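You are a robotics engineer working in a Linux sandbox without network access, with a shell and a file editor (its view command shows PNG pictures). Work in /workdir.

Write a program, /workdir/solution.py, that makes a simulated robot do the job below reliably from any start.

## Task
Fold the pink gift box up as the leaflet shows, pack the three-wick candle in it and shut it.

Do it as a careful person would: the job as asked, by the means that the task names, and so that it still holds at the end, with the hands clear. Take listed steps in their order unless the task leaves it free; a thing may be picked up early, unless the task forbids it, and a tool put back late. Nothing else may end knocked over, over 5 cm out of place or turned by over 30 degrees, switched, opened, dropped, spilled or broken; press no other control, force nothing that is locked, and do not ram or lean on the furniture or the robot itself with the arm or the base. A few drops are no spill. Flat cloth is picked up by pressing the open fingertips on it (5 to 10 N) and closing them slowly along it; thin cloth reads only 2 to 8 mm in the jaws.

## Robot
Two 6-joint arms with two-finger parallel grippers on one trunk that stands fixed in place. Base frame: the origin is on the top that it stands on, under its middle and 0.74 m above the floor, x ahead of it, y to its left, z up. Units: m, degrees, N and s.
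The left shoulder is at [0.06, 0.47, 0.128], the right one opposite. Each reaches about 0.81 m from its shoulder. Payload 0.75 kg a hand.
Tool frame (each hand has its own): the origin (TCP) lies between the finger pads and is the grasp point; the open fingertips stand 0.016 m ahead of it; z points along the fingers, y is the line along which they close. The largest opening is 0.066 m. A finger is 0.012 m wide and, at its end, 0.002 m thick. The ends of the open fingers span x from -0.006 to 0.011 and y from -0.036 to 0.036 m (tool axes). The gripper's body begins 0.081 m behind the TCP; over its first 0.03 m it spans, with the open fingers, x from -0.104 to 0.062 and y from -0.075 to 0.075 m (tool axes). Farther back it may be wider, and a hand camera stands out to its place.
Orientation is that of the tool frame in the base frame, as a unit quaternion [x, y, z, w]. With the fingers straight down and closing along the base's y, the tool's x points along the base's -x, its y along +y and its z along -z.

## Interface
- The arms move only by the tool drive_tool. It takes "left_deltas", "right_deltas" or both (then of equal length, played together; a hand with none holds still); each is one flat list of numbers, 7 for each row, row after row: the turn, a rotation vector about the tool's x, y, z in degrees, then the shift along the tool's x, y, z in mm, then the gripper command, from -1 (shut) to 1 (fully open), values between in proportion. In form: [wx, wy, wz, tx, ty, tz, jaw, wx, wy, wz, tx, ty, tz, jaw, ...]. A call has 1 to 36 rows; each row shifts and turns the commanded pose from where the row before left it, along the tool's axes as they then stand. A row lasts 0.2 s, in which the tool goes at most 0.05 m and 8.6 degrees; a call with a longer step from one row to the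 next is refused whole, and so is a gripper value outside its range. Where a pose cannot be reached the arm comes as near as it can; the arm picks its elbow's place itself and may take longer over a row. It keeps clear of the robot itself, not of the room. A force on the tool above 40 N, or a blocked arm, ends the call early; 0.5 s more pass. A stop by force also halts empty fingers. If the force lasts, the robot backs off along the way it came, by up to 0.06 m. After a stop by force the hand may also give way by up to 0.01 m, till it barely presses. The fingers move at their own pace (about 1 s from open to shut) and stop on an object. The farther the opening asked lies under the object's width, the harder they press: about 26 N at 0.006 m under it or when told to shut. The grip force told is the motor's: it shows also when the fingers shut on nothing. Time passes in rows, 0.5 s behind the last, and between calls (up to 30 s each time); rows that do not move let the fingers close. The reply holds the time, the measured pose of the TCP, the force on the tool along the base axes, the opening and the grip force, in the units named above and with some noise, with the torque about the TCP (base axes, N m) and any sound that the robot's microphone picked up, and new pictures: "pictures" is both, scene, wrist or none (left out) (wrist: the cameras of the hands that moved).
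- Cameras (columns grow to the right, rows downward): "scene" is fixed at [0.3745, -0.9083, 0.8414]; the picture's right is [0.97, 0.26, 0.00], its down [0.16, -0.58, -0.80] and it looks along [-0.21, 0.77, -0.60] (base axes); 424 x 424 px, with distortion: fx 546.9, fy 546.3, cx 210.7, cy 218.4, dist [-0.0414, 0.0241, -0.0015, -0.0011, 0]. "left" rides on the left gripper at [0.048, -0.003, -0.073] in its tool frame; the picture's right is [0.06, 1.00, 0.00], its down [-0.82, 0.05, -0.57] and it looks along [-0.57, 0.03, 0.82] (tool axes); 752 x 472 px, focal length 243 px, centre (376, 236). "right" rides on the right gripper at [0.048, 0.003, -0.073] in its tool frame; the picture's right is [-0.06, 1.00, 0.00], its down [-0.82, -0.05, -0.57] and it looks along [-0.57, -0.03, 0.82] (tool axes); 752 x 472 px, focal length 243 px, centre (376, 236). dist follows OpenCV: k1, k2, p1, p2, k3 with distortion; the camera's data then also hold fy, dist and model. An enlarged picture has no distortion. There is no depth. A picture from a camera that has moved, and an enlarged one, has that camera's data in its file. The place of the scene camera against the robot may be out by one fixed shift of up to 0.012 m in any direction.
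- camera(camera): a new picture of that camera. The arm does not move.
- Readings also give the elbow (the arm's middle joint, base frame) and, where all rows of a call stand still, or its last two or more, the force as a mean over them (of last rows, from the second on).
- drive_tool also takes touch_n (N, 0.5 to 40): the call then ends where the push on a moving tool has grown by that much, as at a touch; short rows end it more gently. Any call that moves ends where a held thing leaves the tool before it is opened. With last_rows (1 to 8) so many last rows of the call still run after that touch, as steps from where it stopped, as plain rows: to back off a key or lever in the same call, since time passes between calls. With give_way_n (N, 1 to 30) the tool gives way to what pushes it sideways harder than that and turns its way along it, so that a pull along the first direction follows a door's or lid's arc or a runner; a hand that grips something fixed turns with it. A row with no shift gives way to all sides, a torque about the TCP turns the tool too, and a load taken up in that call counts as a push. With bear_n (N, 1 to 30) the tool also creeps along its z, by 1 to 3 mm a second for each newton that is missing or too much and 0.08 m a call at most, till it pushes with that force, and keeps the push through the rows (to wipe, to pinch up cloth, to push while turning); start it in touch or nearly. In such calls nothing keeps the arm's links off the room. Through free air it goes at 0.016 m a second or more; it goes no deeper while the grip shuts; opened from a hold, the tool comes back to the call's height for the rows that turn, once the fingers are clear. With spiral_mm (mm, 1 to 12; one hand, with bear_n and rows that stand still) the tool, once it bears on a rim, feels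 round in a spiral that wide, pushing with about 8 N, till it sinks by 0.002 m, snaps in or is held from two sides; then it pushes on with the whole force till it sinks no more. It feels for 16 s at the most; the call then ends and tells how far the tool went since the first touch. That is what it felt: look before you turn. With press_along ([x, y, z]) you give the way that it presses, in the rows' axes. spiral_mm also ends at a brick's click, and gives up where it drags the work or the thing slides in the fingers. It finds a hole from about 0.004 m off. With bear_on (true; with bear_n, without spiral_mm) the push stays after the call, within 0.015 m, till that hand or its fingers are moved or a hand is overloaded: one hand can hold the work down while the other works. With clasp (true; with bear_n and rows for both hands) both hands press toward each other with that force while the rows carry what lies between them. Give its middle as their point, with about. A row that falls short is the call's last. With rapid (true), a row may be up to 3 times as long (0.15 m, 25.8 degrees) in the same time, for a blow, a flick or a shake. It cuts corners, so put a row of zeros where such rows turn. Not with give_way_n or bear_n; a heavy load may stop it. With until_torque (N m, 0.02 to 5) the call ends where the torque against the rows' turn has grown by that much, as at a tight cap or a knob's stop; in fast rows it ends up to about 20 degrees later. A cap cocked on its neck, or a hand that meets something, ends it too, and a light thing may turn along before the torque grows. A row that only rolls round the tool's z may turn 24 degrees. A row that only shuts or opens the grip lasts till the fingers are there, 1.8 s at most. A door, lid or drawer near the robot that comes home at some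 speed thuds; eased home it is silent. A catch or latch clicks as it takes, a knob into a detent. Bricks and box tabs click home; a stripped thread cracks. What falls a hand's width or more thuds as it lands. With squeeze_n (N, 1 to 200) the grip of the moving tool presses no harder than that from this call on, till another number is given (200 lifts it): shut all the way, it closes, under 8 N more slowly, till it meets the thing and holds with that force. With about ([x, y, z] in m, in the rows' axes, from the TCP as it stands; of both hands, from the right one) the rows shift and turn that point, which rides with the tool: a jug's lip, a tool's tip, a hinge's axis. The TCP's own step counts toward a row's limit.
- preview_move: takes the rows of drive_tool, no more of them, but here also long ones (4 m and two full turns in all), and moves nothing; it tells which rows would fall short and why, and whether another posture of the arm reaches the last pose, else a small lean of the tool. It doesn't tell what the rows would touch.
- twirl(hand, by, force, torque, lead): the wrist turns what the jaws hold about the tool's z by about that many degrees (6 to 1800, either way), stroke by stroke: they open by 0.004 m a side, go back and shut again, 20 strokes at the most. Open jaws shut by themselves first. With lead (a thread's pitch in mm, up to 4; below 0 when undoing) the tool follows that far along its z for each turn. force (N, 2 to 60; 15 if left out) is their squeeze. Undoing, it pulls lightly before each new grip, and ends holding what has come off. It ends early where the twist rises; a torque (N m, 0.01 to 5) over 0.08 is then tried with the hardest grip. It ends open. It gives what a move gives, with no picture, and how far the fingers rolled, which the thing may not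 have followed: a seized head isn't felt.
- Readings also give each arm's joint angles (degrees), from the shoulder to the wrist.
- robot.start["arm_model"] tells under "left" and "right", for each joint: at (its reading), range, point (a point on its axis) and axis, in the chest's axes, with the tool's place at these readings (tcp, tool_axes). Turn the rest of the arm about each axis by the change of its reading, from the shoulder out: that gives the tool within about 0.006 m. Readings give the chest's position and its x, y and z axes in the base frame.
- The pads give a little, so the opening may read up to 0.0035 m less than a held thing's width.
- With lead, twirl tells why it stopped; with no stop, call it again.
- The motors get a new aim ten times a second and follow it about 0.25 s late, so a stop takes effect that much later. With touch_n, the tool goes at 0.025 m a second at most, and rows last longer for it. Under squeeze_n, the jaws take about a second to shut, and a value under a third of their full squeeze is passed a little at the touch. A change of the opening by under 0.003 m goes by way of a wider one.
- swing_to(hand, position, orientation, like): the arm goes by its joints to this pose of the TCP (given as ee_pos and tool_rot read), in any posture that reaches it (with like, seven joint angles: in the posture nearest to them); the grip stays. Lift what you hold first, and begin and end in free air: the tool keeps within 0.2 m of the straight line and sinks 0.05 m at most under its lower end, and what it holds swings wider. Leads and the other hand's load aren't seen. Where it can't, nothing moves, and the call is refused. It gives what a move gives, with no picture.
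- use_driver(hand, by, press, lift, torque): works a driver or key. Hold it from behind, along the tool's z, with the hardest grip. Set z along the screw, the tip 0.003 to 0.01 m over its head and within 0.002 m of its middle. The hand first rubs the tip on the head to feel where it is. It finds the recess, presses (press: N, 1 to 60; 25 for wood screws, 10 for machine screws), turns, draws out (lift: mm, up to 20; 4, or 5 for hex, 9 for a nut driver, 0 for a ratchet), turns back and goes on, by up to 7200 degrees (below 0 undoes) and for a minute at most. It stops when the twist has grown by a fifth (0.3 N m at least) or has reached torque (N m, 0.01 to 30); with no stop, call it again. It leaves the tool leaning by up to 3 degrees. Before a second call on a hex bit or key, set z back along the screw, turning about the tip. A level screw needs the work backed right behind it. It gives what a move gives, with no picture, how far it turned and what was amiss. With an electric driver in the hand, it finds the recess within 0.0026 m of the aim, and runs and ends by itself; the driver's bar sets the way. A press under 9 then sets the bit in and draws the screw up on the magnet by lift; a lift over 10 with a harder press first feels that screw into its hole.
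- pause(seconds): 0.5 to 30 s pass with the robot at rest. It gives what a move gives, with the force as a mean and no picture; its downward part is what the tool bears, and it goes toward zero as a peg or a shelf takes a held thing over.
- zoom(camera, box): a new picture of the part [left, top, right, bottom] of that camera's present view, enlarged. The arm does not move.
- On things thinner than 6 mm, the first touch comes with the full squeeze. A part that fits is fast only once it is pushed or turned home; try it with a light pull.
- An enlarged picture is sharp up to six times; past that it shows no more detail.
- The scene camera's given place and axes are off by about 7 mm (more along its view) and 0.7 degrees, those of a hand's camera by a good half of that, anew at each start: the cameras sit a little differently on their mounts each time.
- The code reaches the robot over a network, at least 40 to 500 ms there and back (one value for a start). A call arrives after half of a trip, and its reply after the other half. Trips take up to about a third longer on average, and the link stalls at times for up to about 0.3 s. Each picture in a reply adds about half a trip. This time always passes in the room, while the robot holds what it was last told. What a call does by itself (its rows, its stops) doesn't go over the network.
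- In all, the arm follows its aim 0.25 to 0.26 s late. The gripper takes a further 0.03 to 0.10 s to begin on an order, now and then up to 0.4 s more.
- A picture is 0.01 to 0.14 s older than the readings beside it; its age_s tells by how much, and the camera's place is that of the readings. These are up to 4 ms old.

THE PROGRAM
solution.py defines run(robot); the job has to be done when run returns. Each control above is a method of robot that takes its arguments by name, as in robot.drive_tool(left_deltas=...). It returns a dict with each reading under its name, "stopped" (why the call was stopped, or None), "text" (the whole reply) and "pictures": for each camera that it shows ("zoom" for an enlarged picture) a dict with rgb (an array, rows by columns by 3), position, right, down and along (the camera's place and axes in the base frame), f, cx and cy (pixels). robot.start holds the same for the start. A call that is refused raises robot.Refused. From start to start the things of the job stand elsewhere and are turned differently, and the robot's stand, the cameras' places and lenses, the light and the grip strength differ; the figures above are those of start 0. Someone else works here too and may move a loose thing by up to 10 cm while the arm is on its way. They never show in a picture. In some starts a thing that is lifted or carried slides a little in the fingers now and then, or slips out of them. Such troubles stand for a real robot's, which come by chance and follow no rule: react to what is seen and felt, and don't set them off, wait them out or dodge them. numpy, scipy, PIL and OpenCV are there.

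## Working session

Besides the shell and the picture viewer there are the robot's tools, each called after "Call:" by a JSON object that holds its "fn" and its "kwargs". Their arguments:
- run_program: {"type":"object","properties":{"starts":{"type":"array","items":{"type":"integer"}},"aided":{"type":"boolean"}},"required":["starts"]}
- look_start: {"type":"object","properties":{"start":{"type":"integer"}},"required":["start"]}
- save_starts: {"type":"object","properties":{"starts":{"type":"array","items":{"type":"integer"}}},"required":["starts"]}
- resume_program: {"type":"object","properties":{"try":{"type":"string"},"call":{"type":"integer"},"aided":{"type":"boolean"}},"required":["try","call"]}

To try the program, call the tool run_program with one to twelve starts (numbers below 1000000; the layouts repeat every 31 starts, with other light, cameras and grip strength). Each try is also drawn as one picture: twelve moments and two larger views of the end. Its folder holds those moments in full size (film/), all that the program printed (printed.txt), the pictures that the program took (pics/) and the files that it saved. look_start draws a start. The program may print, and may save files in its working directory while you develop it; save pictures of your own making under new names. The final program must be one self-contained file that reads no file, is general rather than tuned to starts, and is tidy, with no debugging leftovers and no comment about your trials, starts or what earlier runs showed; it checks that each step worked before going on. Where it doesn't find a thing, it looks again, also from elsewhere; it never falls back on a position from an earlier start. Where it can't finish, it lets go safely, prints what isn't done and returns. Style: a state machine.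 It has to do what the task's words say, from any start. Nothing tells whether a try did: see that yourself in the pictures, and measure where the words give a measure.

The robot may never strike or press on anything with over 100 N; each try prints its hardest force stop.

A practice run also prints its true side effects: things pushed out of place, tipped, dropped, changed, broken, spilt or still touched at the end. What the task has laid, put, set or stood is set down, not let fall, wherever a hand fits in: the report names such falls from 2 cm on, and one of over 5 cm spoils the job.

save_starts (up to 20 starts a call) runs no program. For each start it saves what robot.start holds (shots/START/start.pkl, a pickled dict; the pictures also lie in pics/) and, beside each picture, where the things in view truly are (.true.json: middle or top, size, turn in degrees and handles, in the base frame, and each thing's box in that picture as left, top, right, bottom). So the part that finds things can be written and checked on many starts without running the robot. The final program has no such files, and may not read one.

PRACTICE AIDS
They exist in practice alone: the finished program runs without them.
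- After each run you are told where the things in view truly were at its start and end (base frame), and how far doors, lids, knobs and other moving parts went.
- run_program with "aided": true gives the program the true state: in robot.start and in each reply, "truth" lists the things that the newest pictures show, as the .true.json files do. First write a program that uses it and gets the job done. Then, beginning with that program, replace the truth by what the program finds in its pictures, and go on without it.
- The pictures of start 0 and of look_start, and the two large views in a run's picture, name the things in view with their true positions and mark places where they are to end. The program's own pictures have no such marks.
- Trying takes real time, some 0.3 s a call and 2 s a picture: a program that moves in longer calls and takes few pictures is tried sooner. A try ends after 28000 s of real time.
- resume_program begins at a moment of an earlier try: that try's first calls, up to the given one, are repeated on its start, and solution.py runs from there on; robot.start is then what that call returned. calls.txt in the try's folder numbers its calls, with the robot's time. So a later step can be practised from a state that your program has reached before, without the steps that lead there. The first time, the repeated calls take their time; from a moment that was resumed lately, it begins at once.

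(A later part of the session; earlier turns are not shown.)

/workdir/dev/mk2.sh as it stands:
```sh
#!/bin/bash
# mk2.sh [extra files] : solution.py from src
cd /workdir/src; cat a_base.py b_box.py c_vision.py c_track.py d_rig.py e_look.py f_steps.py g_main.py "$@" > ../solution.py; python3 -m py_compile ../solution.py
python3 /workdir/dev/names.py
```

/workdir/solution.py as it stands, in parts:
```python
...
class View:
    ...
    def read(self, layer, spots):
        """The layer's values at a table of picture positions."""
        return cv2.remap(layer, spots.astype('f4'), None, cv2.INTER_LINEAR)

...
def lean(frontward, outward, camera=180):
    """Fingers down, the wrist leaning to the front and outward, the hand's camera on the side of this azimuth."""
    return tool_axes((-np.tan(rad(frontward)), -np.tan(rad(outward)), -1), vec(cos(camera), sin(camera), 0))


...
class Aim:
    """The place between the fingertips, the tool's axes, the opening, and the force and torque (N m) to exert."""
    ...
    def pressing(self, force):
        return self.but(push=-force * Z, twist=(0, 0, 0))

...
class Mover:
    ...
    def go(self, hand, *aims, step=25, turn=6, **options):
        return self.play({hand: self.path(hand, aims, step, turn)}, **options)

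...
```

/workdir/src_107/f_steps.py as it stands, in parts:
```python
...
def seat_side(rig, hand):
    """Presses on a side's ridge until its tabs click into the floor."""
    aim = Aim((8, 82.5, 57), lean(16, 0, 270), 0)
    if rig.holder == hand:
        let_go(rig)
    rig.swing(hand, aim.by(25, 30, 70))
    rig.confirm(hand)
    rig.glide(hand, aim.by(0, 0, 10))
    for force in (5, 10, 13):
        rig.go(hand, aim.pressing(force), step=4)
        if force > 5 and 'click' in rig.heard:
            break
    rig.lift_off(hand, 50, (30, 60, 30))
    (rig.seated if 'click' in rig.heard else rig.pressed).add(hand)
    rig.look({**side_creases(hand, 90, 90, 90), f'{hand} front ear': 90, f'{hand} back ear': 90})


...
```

```bash
cd /workdir && cat dev/p_seat.py; wc -l src/*.py
```

```text
def run(robot):
    try:
        rig = Rig(robot)
        for h, a in rig.arms.items(): a.take(robot.start)
        rig.frame = rig.frame @ place(0, 0, 0); rig.look({'back': 84})
        for v in (82.5, 80):
            aim = Aim((8, v, 57), lean(16, 0, 270), 0)
            rig.swing(RIGHT, aim.by(25, 30, 70)); rig.glide(RIGHT, aim.by(0, 0, 10))
            for force in (5, 10, 13):
                rig.go(RIGHT, aim.pressing(force), step=4)
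                log('SEAT', v, force, rig.reached(RIGHT).point.round(1), D.ang['right top'], D.ang['back'])
            rig.lift_off(RIGHT, 50, (30, 60, 30)); log('SEAT after', D.ang['right top'], D.ang['back'])
    except Exception: log('CRASH', traceback.format_exc())
   139 src/a_base.py
   127 src/b_box.py
    89 src/c_track.py
   255 src/c_vision.py
   299 src/d_rig.py
   165 src/e_look.py
   839 src/f_steps.py
   165 src/g_main.py
    17 src/x_prev.py
   120 src/z_debug.py
  2215 total
```

```bash
cd /workdir && python3 - <<'E'
p='src/f_steps.py'
s=open(p).read()
s=s.replace('''    """Presses on a side's ridge until its tabs click into the floor."""
    aim = Aim((8, 82.5, 57), lean(16, 0, 270), 0)''','''    """Presses on a side's ridge so that its tabs click into the floor and go home."""
    aim = Aim((8, 82, 57), lean(16, 0, 270), 0)''')
s=s.replace('''        rig.go(hand, aim.pressing(force), step=4)
        if force > 5 and 'click' in rig.heard:
            break
''','''        rig.go(hand, aim.pressing(force), step=4)
''')
open(p,'w').write(s)
E
diff -r src src_107; dev/mk2.sh; diff solution.py sol_107.py
```

```text
diff -r src/f_steps.py src_107/f_steps.py
394,395c394,395
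<     """Presses on a side's ridge so that its tabs click into the floor and go home."""
<     aim = Aim((8, 82, 57), lean(16, 0, 270), 0)
---
>     """Presses on a side's ridge until its tabs click into the floor."""
>     aim = Aim((8, 82.5, 57), lean(16, 0, 270), 0)
402a403,404
>         if force > 5 and 'click' in rig.heard:
>             break
1468,1469c1468,1469
<     """Presses on a side's ridge so that its tabs click into the floor and go home."""
<     aim = Aim((8, 82, 57), lean(16, 0, 270), 0)
---
>     """Presses on a side's ridge until its tabs click into the floor."""
>     aim = Aim((8, 82.5, 57), lean(16, 0, 270), 0)
1476a1477,1478
>         if force > 5 and 'click' in rig.heard:
>             break
```

Call:
{"fn": "run_program", "kwargs": {"starts": [261,262,263,264,265,266,267,268,269,270,271,272]}}

```text
start 261: the program ran to its end; ended at 879 s after 409 calls; force stops 0; side effects: none; picture: runs/112_start261/film.png
truly, at the start (base frame, m): pink gift box middle [0.149, -0.143, 0.002], turned 55.0 degrees; three-wick candle middle [0.079, 0.267, 0.017], turned 147.0 degrees; pink gift box inside top [0.146, -0.141, 0.003], turned 55.0 degrees; pink gift box right inner wall middle [0.249, 0.0, 0.002], turned to 0.0 degrees (shut 90.0, open 0.0); pink gift box right wall top middle [0.232, -0.024, 0.002], turned to 0.0 degrees (shut 90.0, open 0.0); pink gift box right front ear middle [0.276, -0.1, 0.002], turned to -0.0 degrees (shut 90.0, open 0.0); pink gift box front wall middle [0.215, -0.189, 0.002], turned to 0.0 degrees (shut 90.0, open 0.0); pink gift box right outer wall middle [0.215, -0.049, 0.002], turned to -0.0 degrees (shut 90.0, open 0.0); pink gift box left front ear middle [0.152, -0.278, 0.002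], turned to -0.0 degrees (shut 90.0, open 0.0); pink gift box right back ear middle [0.146, -0.009, 0.002], turned to 0.0 degrees (shut 90.0, open 0.0); pink gift box left outer wall middle [0.084, -0.238, 0.002], turned to -0.0 degrees (shut 90.0, open 0.0); pink gift box left wall top middle [0.067, -0.262, 0.002], turned to 0.0 degrees (shut 90.0, open 0.0); pink gift box right lid wing middle [0.072, 0.027, 0.002], turned to 0.0 degrees (shut 90.0, open 0.0); pink gift box left inner wall middle [0.05, -0.287, 0.002], turned to 0.0 degrees (shut 90.0, open 0.0); pink gift box back wall middle [0.083, -0.097, 0.002], turned to -0.0 degrees (shut 90.0, open 0.0); pink gift box left back ear middle [0.022, -0.187, 0.002], turned to 0.0 degrees (shut 90.0, open 0.0)
truly, at the end (base frame, m): pink gift box middle [0.217, -0.009, 0.001], turned 90.0 degrees; pink gift box left wall top middle [0.216, -0.094, 0.054], turned to 90.0 degrees (shut 90.0, open 0.0); pink gift box right wall top middle [0.218, 0.077, 0.054], turned to 90.5 degrees (shut 90.0, open 0.0); pink gift box left front ear middle [0.247, -0.094, 0.027], turned to 89.5 degrees (shut 90.0, open 0.0); pink gift box left outer wall middle [0.216, -0.097, 0.028], turned to 89.5 degrees (shut 90.0, open 0.0); pink gift box left lid wing middle [0.216, -0.086, 0.033], turned to 88.8 degrees (shut 90.0, open 0.0); pink gift box left inner wall middle [0.216, -0.09, 0.028], turned to 89.3 degrees (shut 90.0, open 0.0); pink gift box right outer wall middle [0.218, 0.08, 0.028], turned to 89.5 degrees (shut 90.0, open 0.0); pink gift box right front ear middle [0.249, 0.076, 0.027], turned to 89.5 degrees (shut 90.0, open 0.0); pink gift box right lid wing middle [0.218, 0.069, 0.033], turned to 88.8 degrees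 (shut 90.0, open 0.0); pink gift box right inner wall middle [0.218, 0.073, 0.028], turned to 88.7 degrees (shut 90.0, open 0.0); pink gift box lid middle [0.217, -0.009, 0.052], turned to 91.1 degrees (shut 90.0, open 0.0); pink gift box front wall middle [0.272, -0.009, 0.028], turned to 89.0 degrees (shut 90.0, open 0.0); pink gift box tuck flap middle [0.269, -0.009, 0.027], turned to 88.4 degrees (shut 90.0, open 0.0); pink gift box back wall middle [0.164, -0.008, 0.028], turned to 91.4 degrees (shut 90.0, open 0.0)
truly, parts that move: pink gift box right inner wall turns from 90 (shut) to 0 (open) degrees: 0 at the start, 0 to 107.5 on the way, 88.7 at the end; pink gift box right wall top turns from 90 (shut) to 0 (open) degrees: 0 at the start, 0 to 98.3 on the way, 90.5 at the end; pink gift box right front ear turns from 90 (shut) to 0 (open) degrees: -0 at the start, -1.8 to 162.5 on the way, 89.5 at the end; pink gift box front wall turns from 90 (shut) to 0 (open) degrees: 0 at the start, 0 to 137.3 on the way, 89 at the end; pink gift box right outer wall turns from 90 (shut) to 0 (open) degrees: -0 at the start, -0.1 to 90.5 on the way, 89.5 at the end; pink gift box left front ear turns from 90 (shut) to 0 (open) degrees: -0 at the start, -26.2 to 169.7 on the way, 89.5 at the end; pink gift box right back ear turns from 90 (shut) to 0 (open) degrees: 0 at the start, -39.4 to 151.8 on the way, 89.5 at the end; pink gift box left outer wall turns from 90 (shut) to 0 (open) degrees: -0 at the start, -0 to 90.5 on the way, 89.5 at the end
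The candle is packed and the box is shut.

start 262: the program ran to its end; ended at 967 s after 446 calls; force stops 0; side effects: none; picture: runs/112_start262/film.png
truly, at the start (base frame, m): pink gift box middle [0.252, 0.057, 0.002], turned 97.0 degrees; three-wick candle middle [0.1, 0.235, 0.017], turned 116.0 degrees; pink gift box inside top [0.248, 0.056, 0.003], turned 97.0 degrees; pink gift box right inner wall middle [0.23, 0.23, 0.002], turned to 0.0 degrees (shut 90.0, open 0.0); pink gift box right wall top middle [0.234, 0.201, 0.002], turned to 0.0 degrees (shut 90.0, open 0.0); pink gift box right front ear middle [0.317, 0.174, 0.002], turned to -0.0 degrees (shut 90.0, open 0.0); pink gift box right outer wall middle [0.237, 0.171, 0.002], turned to -0.0 degrees (shut 90.0, open 0.0); pink gift box right back ear middle [0.16, 0.155, 0.002], turned to 0.0 degrees (shut 90.0, open 0.0); pink gift box front wall middle [0.331, 0.067, 0.002], turned to 0.0 degrees (shut 90.0, open 0.0); pink gift box right lid wing middle [0.081, 0.132, 0.002], turned to 0.0 degrees (shut 90.0, open 0.0); pink gift box back wall middle [0.172, 0.047, 0.002], turned to -0.0 degrees (shut 90.0, open 0.0); pink gift box left inner wall middle [0.273, -0.116, 0.002], turned to 0.0 degrees (shut 90.0, open 0.0)
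truly, at the end (base frame, m): pink gift box middle [0.214, -0.003, 0.001], turned 90.0 degrees; pink gift box left wall top middle [0.214, -0.088, 0.054], turned to 90.3 degrees (shut 90.0, open 0.0); pink gift box right wall top middle [0.215, 0.082, 0.054], turned to 89.9 degrees (shut 90.0, open 0.0); pink gift box left outer wall middle [0.214, -0.091, 0.028], turned to 89.5 degrees (shut 90.0, open 0.0); pink gift box left lid wing middle [0.214, -0.08, 0.033], turned to 88.8 degrees (shut 90.0, open 0.0); pink gift box left inner wall middle [0.214, -0.084, 0.028], turned to 88.9 degrees (shut 90.0, open 0.0); pink gift box right outer wall middle [0.215, 0.086, 0.028], turned to 89.5 degrees (shut 90.0, open 0.0); pink gift box right front ear middle [0.246, 0.082, 0.027], turned to 89.5 degrees (shut 90.0, open 0.0); pink gift box right lid wing middle [0.215, 0.075, 0.033], turned to 88.8 degrees (shut 90.0, open 0.0); pink gift box right inner wall middle [0.215, 0.079, 0.028], turned to 89.4 degrees (shut 90.0, open 0.0); pink gift box lid middle [0.214, -0.003, 0.052], turned to 91.1 degrees (shut 90.0, open 0.0); pink gift box front wall middle [0.269, -0.003, 0.028], turned to 89.0 degrees (shut 90.0, open 0.0); pink gift box tuck flap middle [0.266, -0.003, 0.027], turned to 88.4 degrees (shut 90.0, open 0.0); pink gift box back wall middle [0.161, -0.003, 0.028], turned to 91.4 degrees (shut 90.0, open 0.0)
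truly, parts that move: pink gift box right inner wall turns from 90 (shut) to 0 (open) degrees: 0 at the start, -0.1 to 101.1 on the way, 89.4 at the end; pink gift box right wall top turns from 90 (shut) to 0 (open) degrees: 0 at the start, 0 to 99.2 on the way, 89.9 at the end; pink gift box right front ear turns from 90 (shut) to 0 (open) degrees: -0 at the start, -1.6 to 164.7 on the way, 89.5 at the end; pink gift box right outer wall turns from 90 (shut) to 0 (open) degrees: -0 at the start, -0.8 to 90.5 on the way, 89.5 at the end; pink gift box right back ear turns from 90 (shut) to 0 (open) degrees: 0 at the start, -35 to 154 on the way, 89.5 at the end; pink gift box front wall turns from 90 (shut) to 0 (open) degrees: 0 at the start, 0 to 137.1 on the way, 89 at the end; pink gift box right lid wing turns from 90 (shut) to 0 (open) degrees: 0 at the start, -0.2 to 162.3 on the way, 88.8 at the end; pink gift box back wall turns from 90 (shut) to 0 (open) degrees: -0 at the start, -0.1 to 151.5 on the way, 91.4 at the end
The candle is packed and the box is shut.

start 263: the program ran to its end; ended at 911 s after 409 calls; force stops 0; side effects: none; picture: runs/112_start263/film.png
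truly, at the start (base frame, m): pink gift box middle [0.185, -0.085, 0.002], turned 107.0 degrees; three-wick candle middle [0.236, 0.211, 0.017], turned -28.0 degrees; pink gift box inside top [0.181, -0.086, 0.003], turned 107.0 degrees; pink gift box right front ear middle [0.229, 0.042, 0.002], turned to -0.0 degrees (shut 90.0, open 0.0); pink gift box front wall middle [0.262, -0.061, 0.002], turned to 0.0 degrees (shut 90.0, open 0.0); pink gift box left front ear middle [0.293, -0.165, 0.002], turned to -0.0 degrees (shut 90.0, open 0.0); pink gift box right wall top middle [0.142, 0.054, 0.002], turned to 0.0 degrees (shut 90.0, open 0.0); pink gift box right outer wall middle [0.151, 0.025, 0.002], turned to -0.0 degrees (shut 90.0, open 0.0); pink gift box right inner wall middle [0.134, 0.082, 0.002], turned to 0.0 degrees (shut 90.0, open 0.0); pink gift box left outer wall middle [0.219, -0.195, 0.002], turned to -0.0 degrees (shut 90.0, open 0.0); pink gift box left wall top middle [0.228, -0.223, 0.002], turned to 0.0 degrees (shut 90.0, open 0.0); pink gift box left inner wall middle [0.236, -0.251, 0.002], turned to 0.0 degrees (shut 90.0, open 0.0); pink gift box left back ear middle [0.141, -0.212, 0.002], turned to 0.0 degrees (shut 90.0, open 0.0); pink gift box back wall middle [0.108, -0.108, 0.002], turned to -0.0 degrees (shut 90.0, open 0.0); pink gift box right back ear middle [0.077, -0.004, 0.002], turned to 0.0 degrees (shut 90.0, open 0.0); pink gift box left lid wing middle [0.06, -0.224, 0.002], turned to 0.0 degrees (shut 90.0, open 0.0)
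truly, at the end (base frame, m): pink gift box middle [0.216, -0.009, 0.001], turned 91.0 degrees; pink gift box left wall top middle [0.217, -0.094, 0.055], turned to 88.7 degrees (shut 90.0, open 0.0); pink gift box right wall top middle [0.215, 0.077, 0.055], turned to 89.2 degrees (shut 90.0, open 0.0); pink gift box left front ear middle [0.248, -0.093, 0.027], turned to 89.5 degrees (shut 90.0, open 0.0); pink gift box left outer wall middle [0.217, -0.097, 0.028], turned to 89.5 degrees (shut 90.0, open 0.0); pink gift box left lid wing middle [0.217, -0.086, 0.033], turned to 88.8 degrees (shut 90.0, open 0.0); pink gift box left inner wall middle [0.217, -0.09, 0.029], turned to 90.5 degrees (shut 90.0, open 0.0); pink gift box right outer wall middle [0.215, 0.08, 0.028], turned to 89.5 degrees (shut 90.0, open 0.0); pink gift box right lid wing middle [0.215, 0.069, 0.033], turned to 88.8 degrees (shut 90.0, open 0.0); pink gift box right inner wall middle [0.216, 0.073, 0.029], turned to 90.0 degrees (shut 90.0, open 0.0); pink gift box lid middle [0.216, -0.009, 0.052], turned to 91.1 degrees (shut 90.0, open 0.0); pink gift box front wall middle [0.271, -0.008, 0.028], turned to 89.0 degrees (shut 90.0, open 0.0); pink gift box tuck flap middle [0.268, -0.008, 0.027], turned to 88.4 degrees (shut 90.0, open 0.0); pink gift box back wall middle [0.163, -0.009, 0.028], turned to 91.4 degrees (shut 90.0, open 0.0)
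truly, parts that move: pink gift box right front ear turns from 90 (shut) to 0 (open) degrees: -0 at the start, -1.6 to 163.3 on the way, 89.5 at the end; pink gift box front wall turns from 90 (shut) to 0 (open) degrees: 0 at the start, 0 to 137 on the way, 89 at the end; pink gift box left front ear turns from 90 (shut) to 0 (open) degrees: -0 at the start, -26.1 to 170.2 on the way, 89.5 at the end; pink gift box right wall top turns from 90 (shut) to 0 (open) degrees: 0 at the start, 0 to 98.8 on the way, 89.2 at the end; pink gift box right outer wall turns from 90 (shut) to 0 (open) degrees: -0 at the start, -0.6 to 90.5 on the way, 89.5 at the end; pink gift box right inner wall turns from 90 (shut) to 0 (open) degrees: 0 at the start, 0 to 109.2 on the way, 90 at the end; pink gift box left outer wall turns from 90 (shut) to 0 (open) degrees: -0 at the start, -0.1 to 90.5 on the way, 89.5 at the end; pink gift box left wall top turns from 90 (shut) to 0 (open) degrees: 0 at the start, 0 to 98.4 on the way, 88.7 at the end
The candle is packed and the box is shut.

start 264: the program ran to its end; ended at 849 s after 420 calls; force stops 0; side effects: none; picture: runs/112_start264/film.png
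truly, at the start (base frame, m): pink gift box middle [0.121, -0.088, 0.002], turned 85.0 degrees; three-wick candle middle [0.193, 0.256, 0.017], turned 2.0 degrees; pink gift box inside top [0.117, -0.088, 0.003], turned 85.0 degrees; pink gift box front wall middle [0.201, -0.095, 0.002], turned to 0.0 degrees (shut 90.0, open 0.0); pink gift box left front ear middle [0.19, -0.203, 0.002], turned to -0.0 degrees (shut 90.0, open 0.0); pink gift box right front ear middle [0.21, 0.013, 0.002], turned to -0.0 degrees (shut 90.0, open 0.0); pink gift box left outer wall middle [0.111, -0.203, 0.002], turned to -0.0 degrees (shut 90.0, open 0.0); pink gift box right outer wall middle [0.132, 0.027, 0.002], turned to -0.0 degrees (shut 90.0, open 0.0); pink gift box right inner wall middle [0.137, 0.085, 0.002], turned to 0.0 degrees (shut 90.0, open 0.0); pink gift box left wall top middle [0.108, -0.232, 0.002], turned to 0.0 degrees (shut 90.0, open 0.0); pink gift box right wall top middle [0.134, 0.056, 0.002], turned to 0.0 degrees (shut 90.0, open 0.0); pink gift box left inner wall middle [0.105, -0.261, 0.002], turned to 0.0 degrees (shut 90.0, open 0.0); pink gift box back wall middle [0.041, -0.081, 0.002], turned to -0.0 degrees (shut 90.0, open 0.0); pink gift box left back ear middle [0.032, -0.189, 0.002], turned to 0.0 degrees (shut 90.0, open 0.0); pink gift box right back ear middle [0.052, 0.027, 0.002], turned to 0.0 degrees (shut 90.0, open 0.0); pink gift box lid middle [-0.038, -0.073, 0.002], turned to -0.0 degrees (shut 90.0, open 0.0)
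truly, at the end (base frame, m): pink gift box left wall top middle [0.214, -0.092, 0.054], turned to 90.2 degrees (shut 90.0, open 0.0); pink gift box right wall top middle [0.213, 0.079, 0.054], turned to 90.7 degrees (shut 90.0, open 0.0); pink gift box left outer wall middle [0.214, -0.095, 0.028], turned to 89.5 degrees (shut 90.0, open 0.0); pink gift box left lid wing middle [0.213, -0.084, 0.033], turned to 88.8 degrees (shut 90.0, open 0.0); pink gift box left inner wall middle [0.214, -0.088, 0.028], turned to 89.0 degrees (shut 90.0, open 0.0); pink gift box right front ear middle [0.244, 0.079, 0.027], turned to 89.5 degrees (shut 90.0, open 0.0); pink gift box right outer wall middle [0.213, 0.082, 0.028], turned to 89.5 degrees (shut 90.0, open 0.0); pink gift box right lid wing middle [0.213, 0.071, 0.033], turned to 88.8 degrees (shut 90.0, open 0.0); pink gift box right inner wall middle [0.213, 0.075, 0.028], turned to 88.6 degrees (shut 90.0, open 0.0); pink gift box lid middle [0.213, -0.007, 0.052], turned to 91.1 degrees (shut 90.0, open 0.0); pink gift box front wall middle [0.268, -0.006, 0.028], turned to 89.0 degrees (shut 90.0, open 0.0); pink gift box tuck flap middle [0.265, -0.006, 0.027], turned to 88.4 degrees (shut 90.0, open 0.0); pink gift box back wall middle [0.16, -0.007, 0.028], turned to 91.4 degrees (shut 90.0, open 0.0)
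truly, parts that move: pink gift box front wall turns from 90 (shut) to 0 (open) degrees: 0 at the start, 0 to 137.2 on the way, 89 at the end; pink gift box left front ear turns from 90 (shut) to 0 (open) degrees: -0 at the start, -26.1 to 164.3 on the way, 89.5 at the end; pink gift box right front ear turns from 90 (shut) to 0 (open) degrees: -0 at the start, -1.8 to 164.2 on the way, 89.5 at the end; pink gift box left outer wall turns from 90 (shut) to 0 (open) degrees: -0 at the start, -0.1 to 90.5 on the way, 89.5 at the end; pink gift box right outer wall turns from 90 (shut) to 0 (open) degrees: -0 at the start, -0.9 to 90.5 on the way, 89.5 at the end; pink gift box right inner wall turns from 90 (shut) to 0 (open) degrees: 0 at the start, 0 to 103.4 on the way, 88.6 at the end; pink gift box left wall top turns from 90 (shut) to 0 (open) degrees: 0 at the start, 0 to 98.9 on the way, 90.2 at the end; pink gift box right wall top turns from 90 (shut) to 0 (open) degrees: 0 at the start, 0 to 98.2 on the way, 90.7 at the end
The candle is packed and the box is shut.

start 265: the program ran to its end; ended at 1052 s after 415 calls; force stops 0; side effects: none; picture: runs/112_start265/film.png
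truly, at the start (base frame, m): pink gift box middle [0.159, 0.041, 0.002], turned 64.0 degrees; three-wick candle middle [0.202, 0.293, 0.019], turned -68.0 degrees; pink gift box inside top [0.155, 0.043, 0.003], turned 64.0 degrees; pink gift box right inner wall middle [0.236, 0.198, 0.002], turned to -0.0 degrees (shut 90.0, open 0.0); pink gift box right wall top middle [0.223, 0.172, 0.002], turned to -0.0 degrees (shut 90.0, open 0.0); pink gift box right outer wall middle [0.21, 0.145, 0.002], turned to 0.0 degrees (shut 90.0, open 0.0); pink gift box right back ear middle [0.136, 0.174, 0.002], turned to 0.0 degrees (shut 90.0, open 0.0); pink gift box right front ear middle [0.278, 0.104, 0.002], turned to -0.0 degrees (shut 90.0, open 0.0); pink gift box right lid wing middle [0.057, 0.198, 0.002], turned to 0.0 degrees (shut 90.0, open 0.0); pink gift box back wall middle [0.087, 0.077, 0.002], turned to 0.0 degrees (shut 90.0, open 0.0); pink gift box front wall middle [0.231, 0.006, 0.002], turned to -0.0 degrees (shut 90.0, open 0.0)
truly, at the end (base frame, m): pink gift box middle [0.216, -0.003, 0.001], turned 89.0 degrees; pink gift box left wall top middle [0.215, -0.089, 0.054], turned to 90.8 degrees (shut 90.0, open 0.0); pink gift box right wall top middle [0.217, 0.082, 0.054], turned to 89.6 degrees (shut 90.0, open 0.0); pink gift box left outer wall middle [0.215, -0.092, 0.028], turned to 89.5 degrees (shut 90.0, open 0.0); pink gift box left lid wing middle [0.215, -0.081, 0.033], turned to 88.8 degrees (shut 90.0, open 0.0); pink gift box left inner wall middle [0.215, -0.085, 0.028], turned to 88.4 degrees (shut 90.0, open 0.0); pink gift box right front ear middle [0.248, 0.081, 0.027], turned to 89.5 degrees (shut 90.0, open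 0.0); pink gift box right outer wall middle [0.217, 0.085, 0.028], turned to 89.5 degrees (shut 90.0, open 0.0); pink gift box right lid wing middle [0.217, 0.074, 0.033], turned to 88.8 degrees (shut 90.0, open 0.0); pink gift box right inner wall middle [0.217, 0.078, 0.028], turned to 89.6 degrees (shut 90.0, open 0.0); pink gift box lid middle [0.216, -0.003, 0.052], turned to 91.1 degrees (shut 90.0, open 0.0); pink gift box front wall middle [0.27, -0.004, 0.028], turned to 89.0 degrees (shut 90.0, open 0.0); pink gift box tuck flap middle [0.267, -0.004, 0.027], turned to 88.4 degrees (shut 90.0, open 0.0); pink gift box back wall middle [0.163, -0.003, 0.028], turned to 91.4 degrees (shut 90.0, open 0.0)
truly, parts that move: pink gift box right inner wall turns from 90 (shut) to 0 (open) degrees: -0 at the start, -0 to 109.1 on the way, 89.6 at the end; pink gift box right wall top turns from 90 (shut) to 0 (open) degrees: -0 at the start, -0 to 99.4 on the way, 89.6 at the end; pink gift box right outer wall turns from 90 (shut) to 0 (open) degrees: 0 at the start, -0.1 to 90.5 on the way, 89.5 at the end; pink gift box right back ear turns from 90 (shut) to 0 (open) degrees: 0 at the start, -39.6 to 147.7 on the way, 89.5 at the end; pink gift box right front ear turns from 90 (shut) to 0 (open) degrees: -0 at the start, -1.8 to 168.5 on the way, 89.5 at the end; pink gift box right lid wing turns from 90 (shut) to 0 (open) degrees: 0 at the start, 0 to 165.1 on the way, 88.8 at the end; pink gift box back wall turns from 90 (shut) to 0 (open) degrees: 0 at the start, 0 to 152.5 on the way, 91.4 at the end; pink gift box front wall turns from 90 (shut) to 0 (open) degrees: -0 at the start, -0 to 137.3 on the way, 89 at the end
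The candle is packed and the box is shut.

start 266: the program ran to its end; ended at 817 s after 409 calls; force stops 0; side effects: none; picture: runs/112_start266/film.png
truly, at the start (base frame, m): pink gift box middle [0.168, 0.048, 0.002], turned 125.0 degrees; three-wick candle middle [0.071, 0.275, 0.019], turned 89.0 degrees; pink gift box inside top [0.165, 0.046, 0.003], turned 125.0 degrees; pink gift box right front ear middle [0.17, 0.182, 0.002], turned to -0.0 degrees (shut 90.0, open 0.0); pink gift box front wall middle [0.233, 0.094, 0.002], turned to 0.0 degrees (shut 90.0, open 0.0); pink gift box right wall top middle [0.084, 0.166, 0.002], turned to -0.0 degrees (shut 90.0, open 0.0); pink gift box right inner wall middle [0.067, 0.19, 0.002], turned to -0.0 degrees (shut 90.0, open 0.0); pink gift box right outer wall middle [0.101, 0.142, 0.002], turned to 0.0 degrees (shut 90.0, open 0.0); pink gift box left inner wall middle [0.269, -0.094, 0.002], turned to -0.0 degrees (shut 90.0, open 0.0)
truly, at the end (base frame, m): pink gift box middle [0.216, -0.006, 0.001], turned 91.0 degrees; pink gift box left wall top middle [0.218, -0.091, 0.054], turned to 89.7 degrees (shut 90.0, open 0.0); pink gift box right wall top middle [0.215, 0.079, 0.054], turned to 91.0 degrees (shut 90.0, open 0.0); pink gift box left outer wall middle [0.218, -0.095, 0.028], turned to 89.5 degrees (shut 90.0, open 0.0); pink gift box left front ear middle [0.249, -0.09, 0.027], turned to 89.5 degrees (shut 90.0, open 0.0); pink gift box left lid wing middle [0.218, -0.083, 0.033], turned to 88.8 degrees (shut 90.0, open 0.0); pink gift box left inner wall middle [0.218, -0.087, 0.028], turned to 89.5 degrees (shut 90.0, open 0.0); pink gift box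 right outer wall middle [0.214, 0.082, 0.028], turned to 89.5 degrees (shut 90.0, open 0.0); pink gift box right lid wing middle [0.215, 0.071, 0.033], turned to 88.8 degrees (shut 90.0, open 0.0); pink gift box right inner wall middle [0.215, 0.075, 0.028], turned to 88.2 degrees (shut 90.0, open 0.0); pink gift box lid middle [0.216, -0.006, 0.052], turned to 91.1 degrees (shut 90.0, open 0.0); pink gift box front wall middle [0.271, -0.005, 0.028], turned to 89.0 degrees (shut 90.0, open 0.0); pink gift box tuck flap middle [0.268, -0.005, 0.027], turned to 88.4 degrees (shut 90.0, open 0.0); pink gift box back wall middle [0.163, -0.007, 0.028], turned to 91.4 degrees (shut 90.0, open 0.0)
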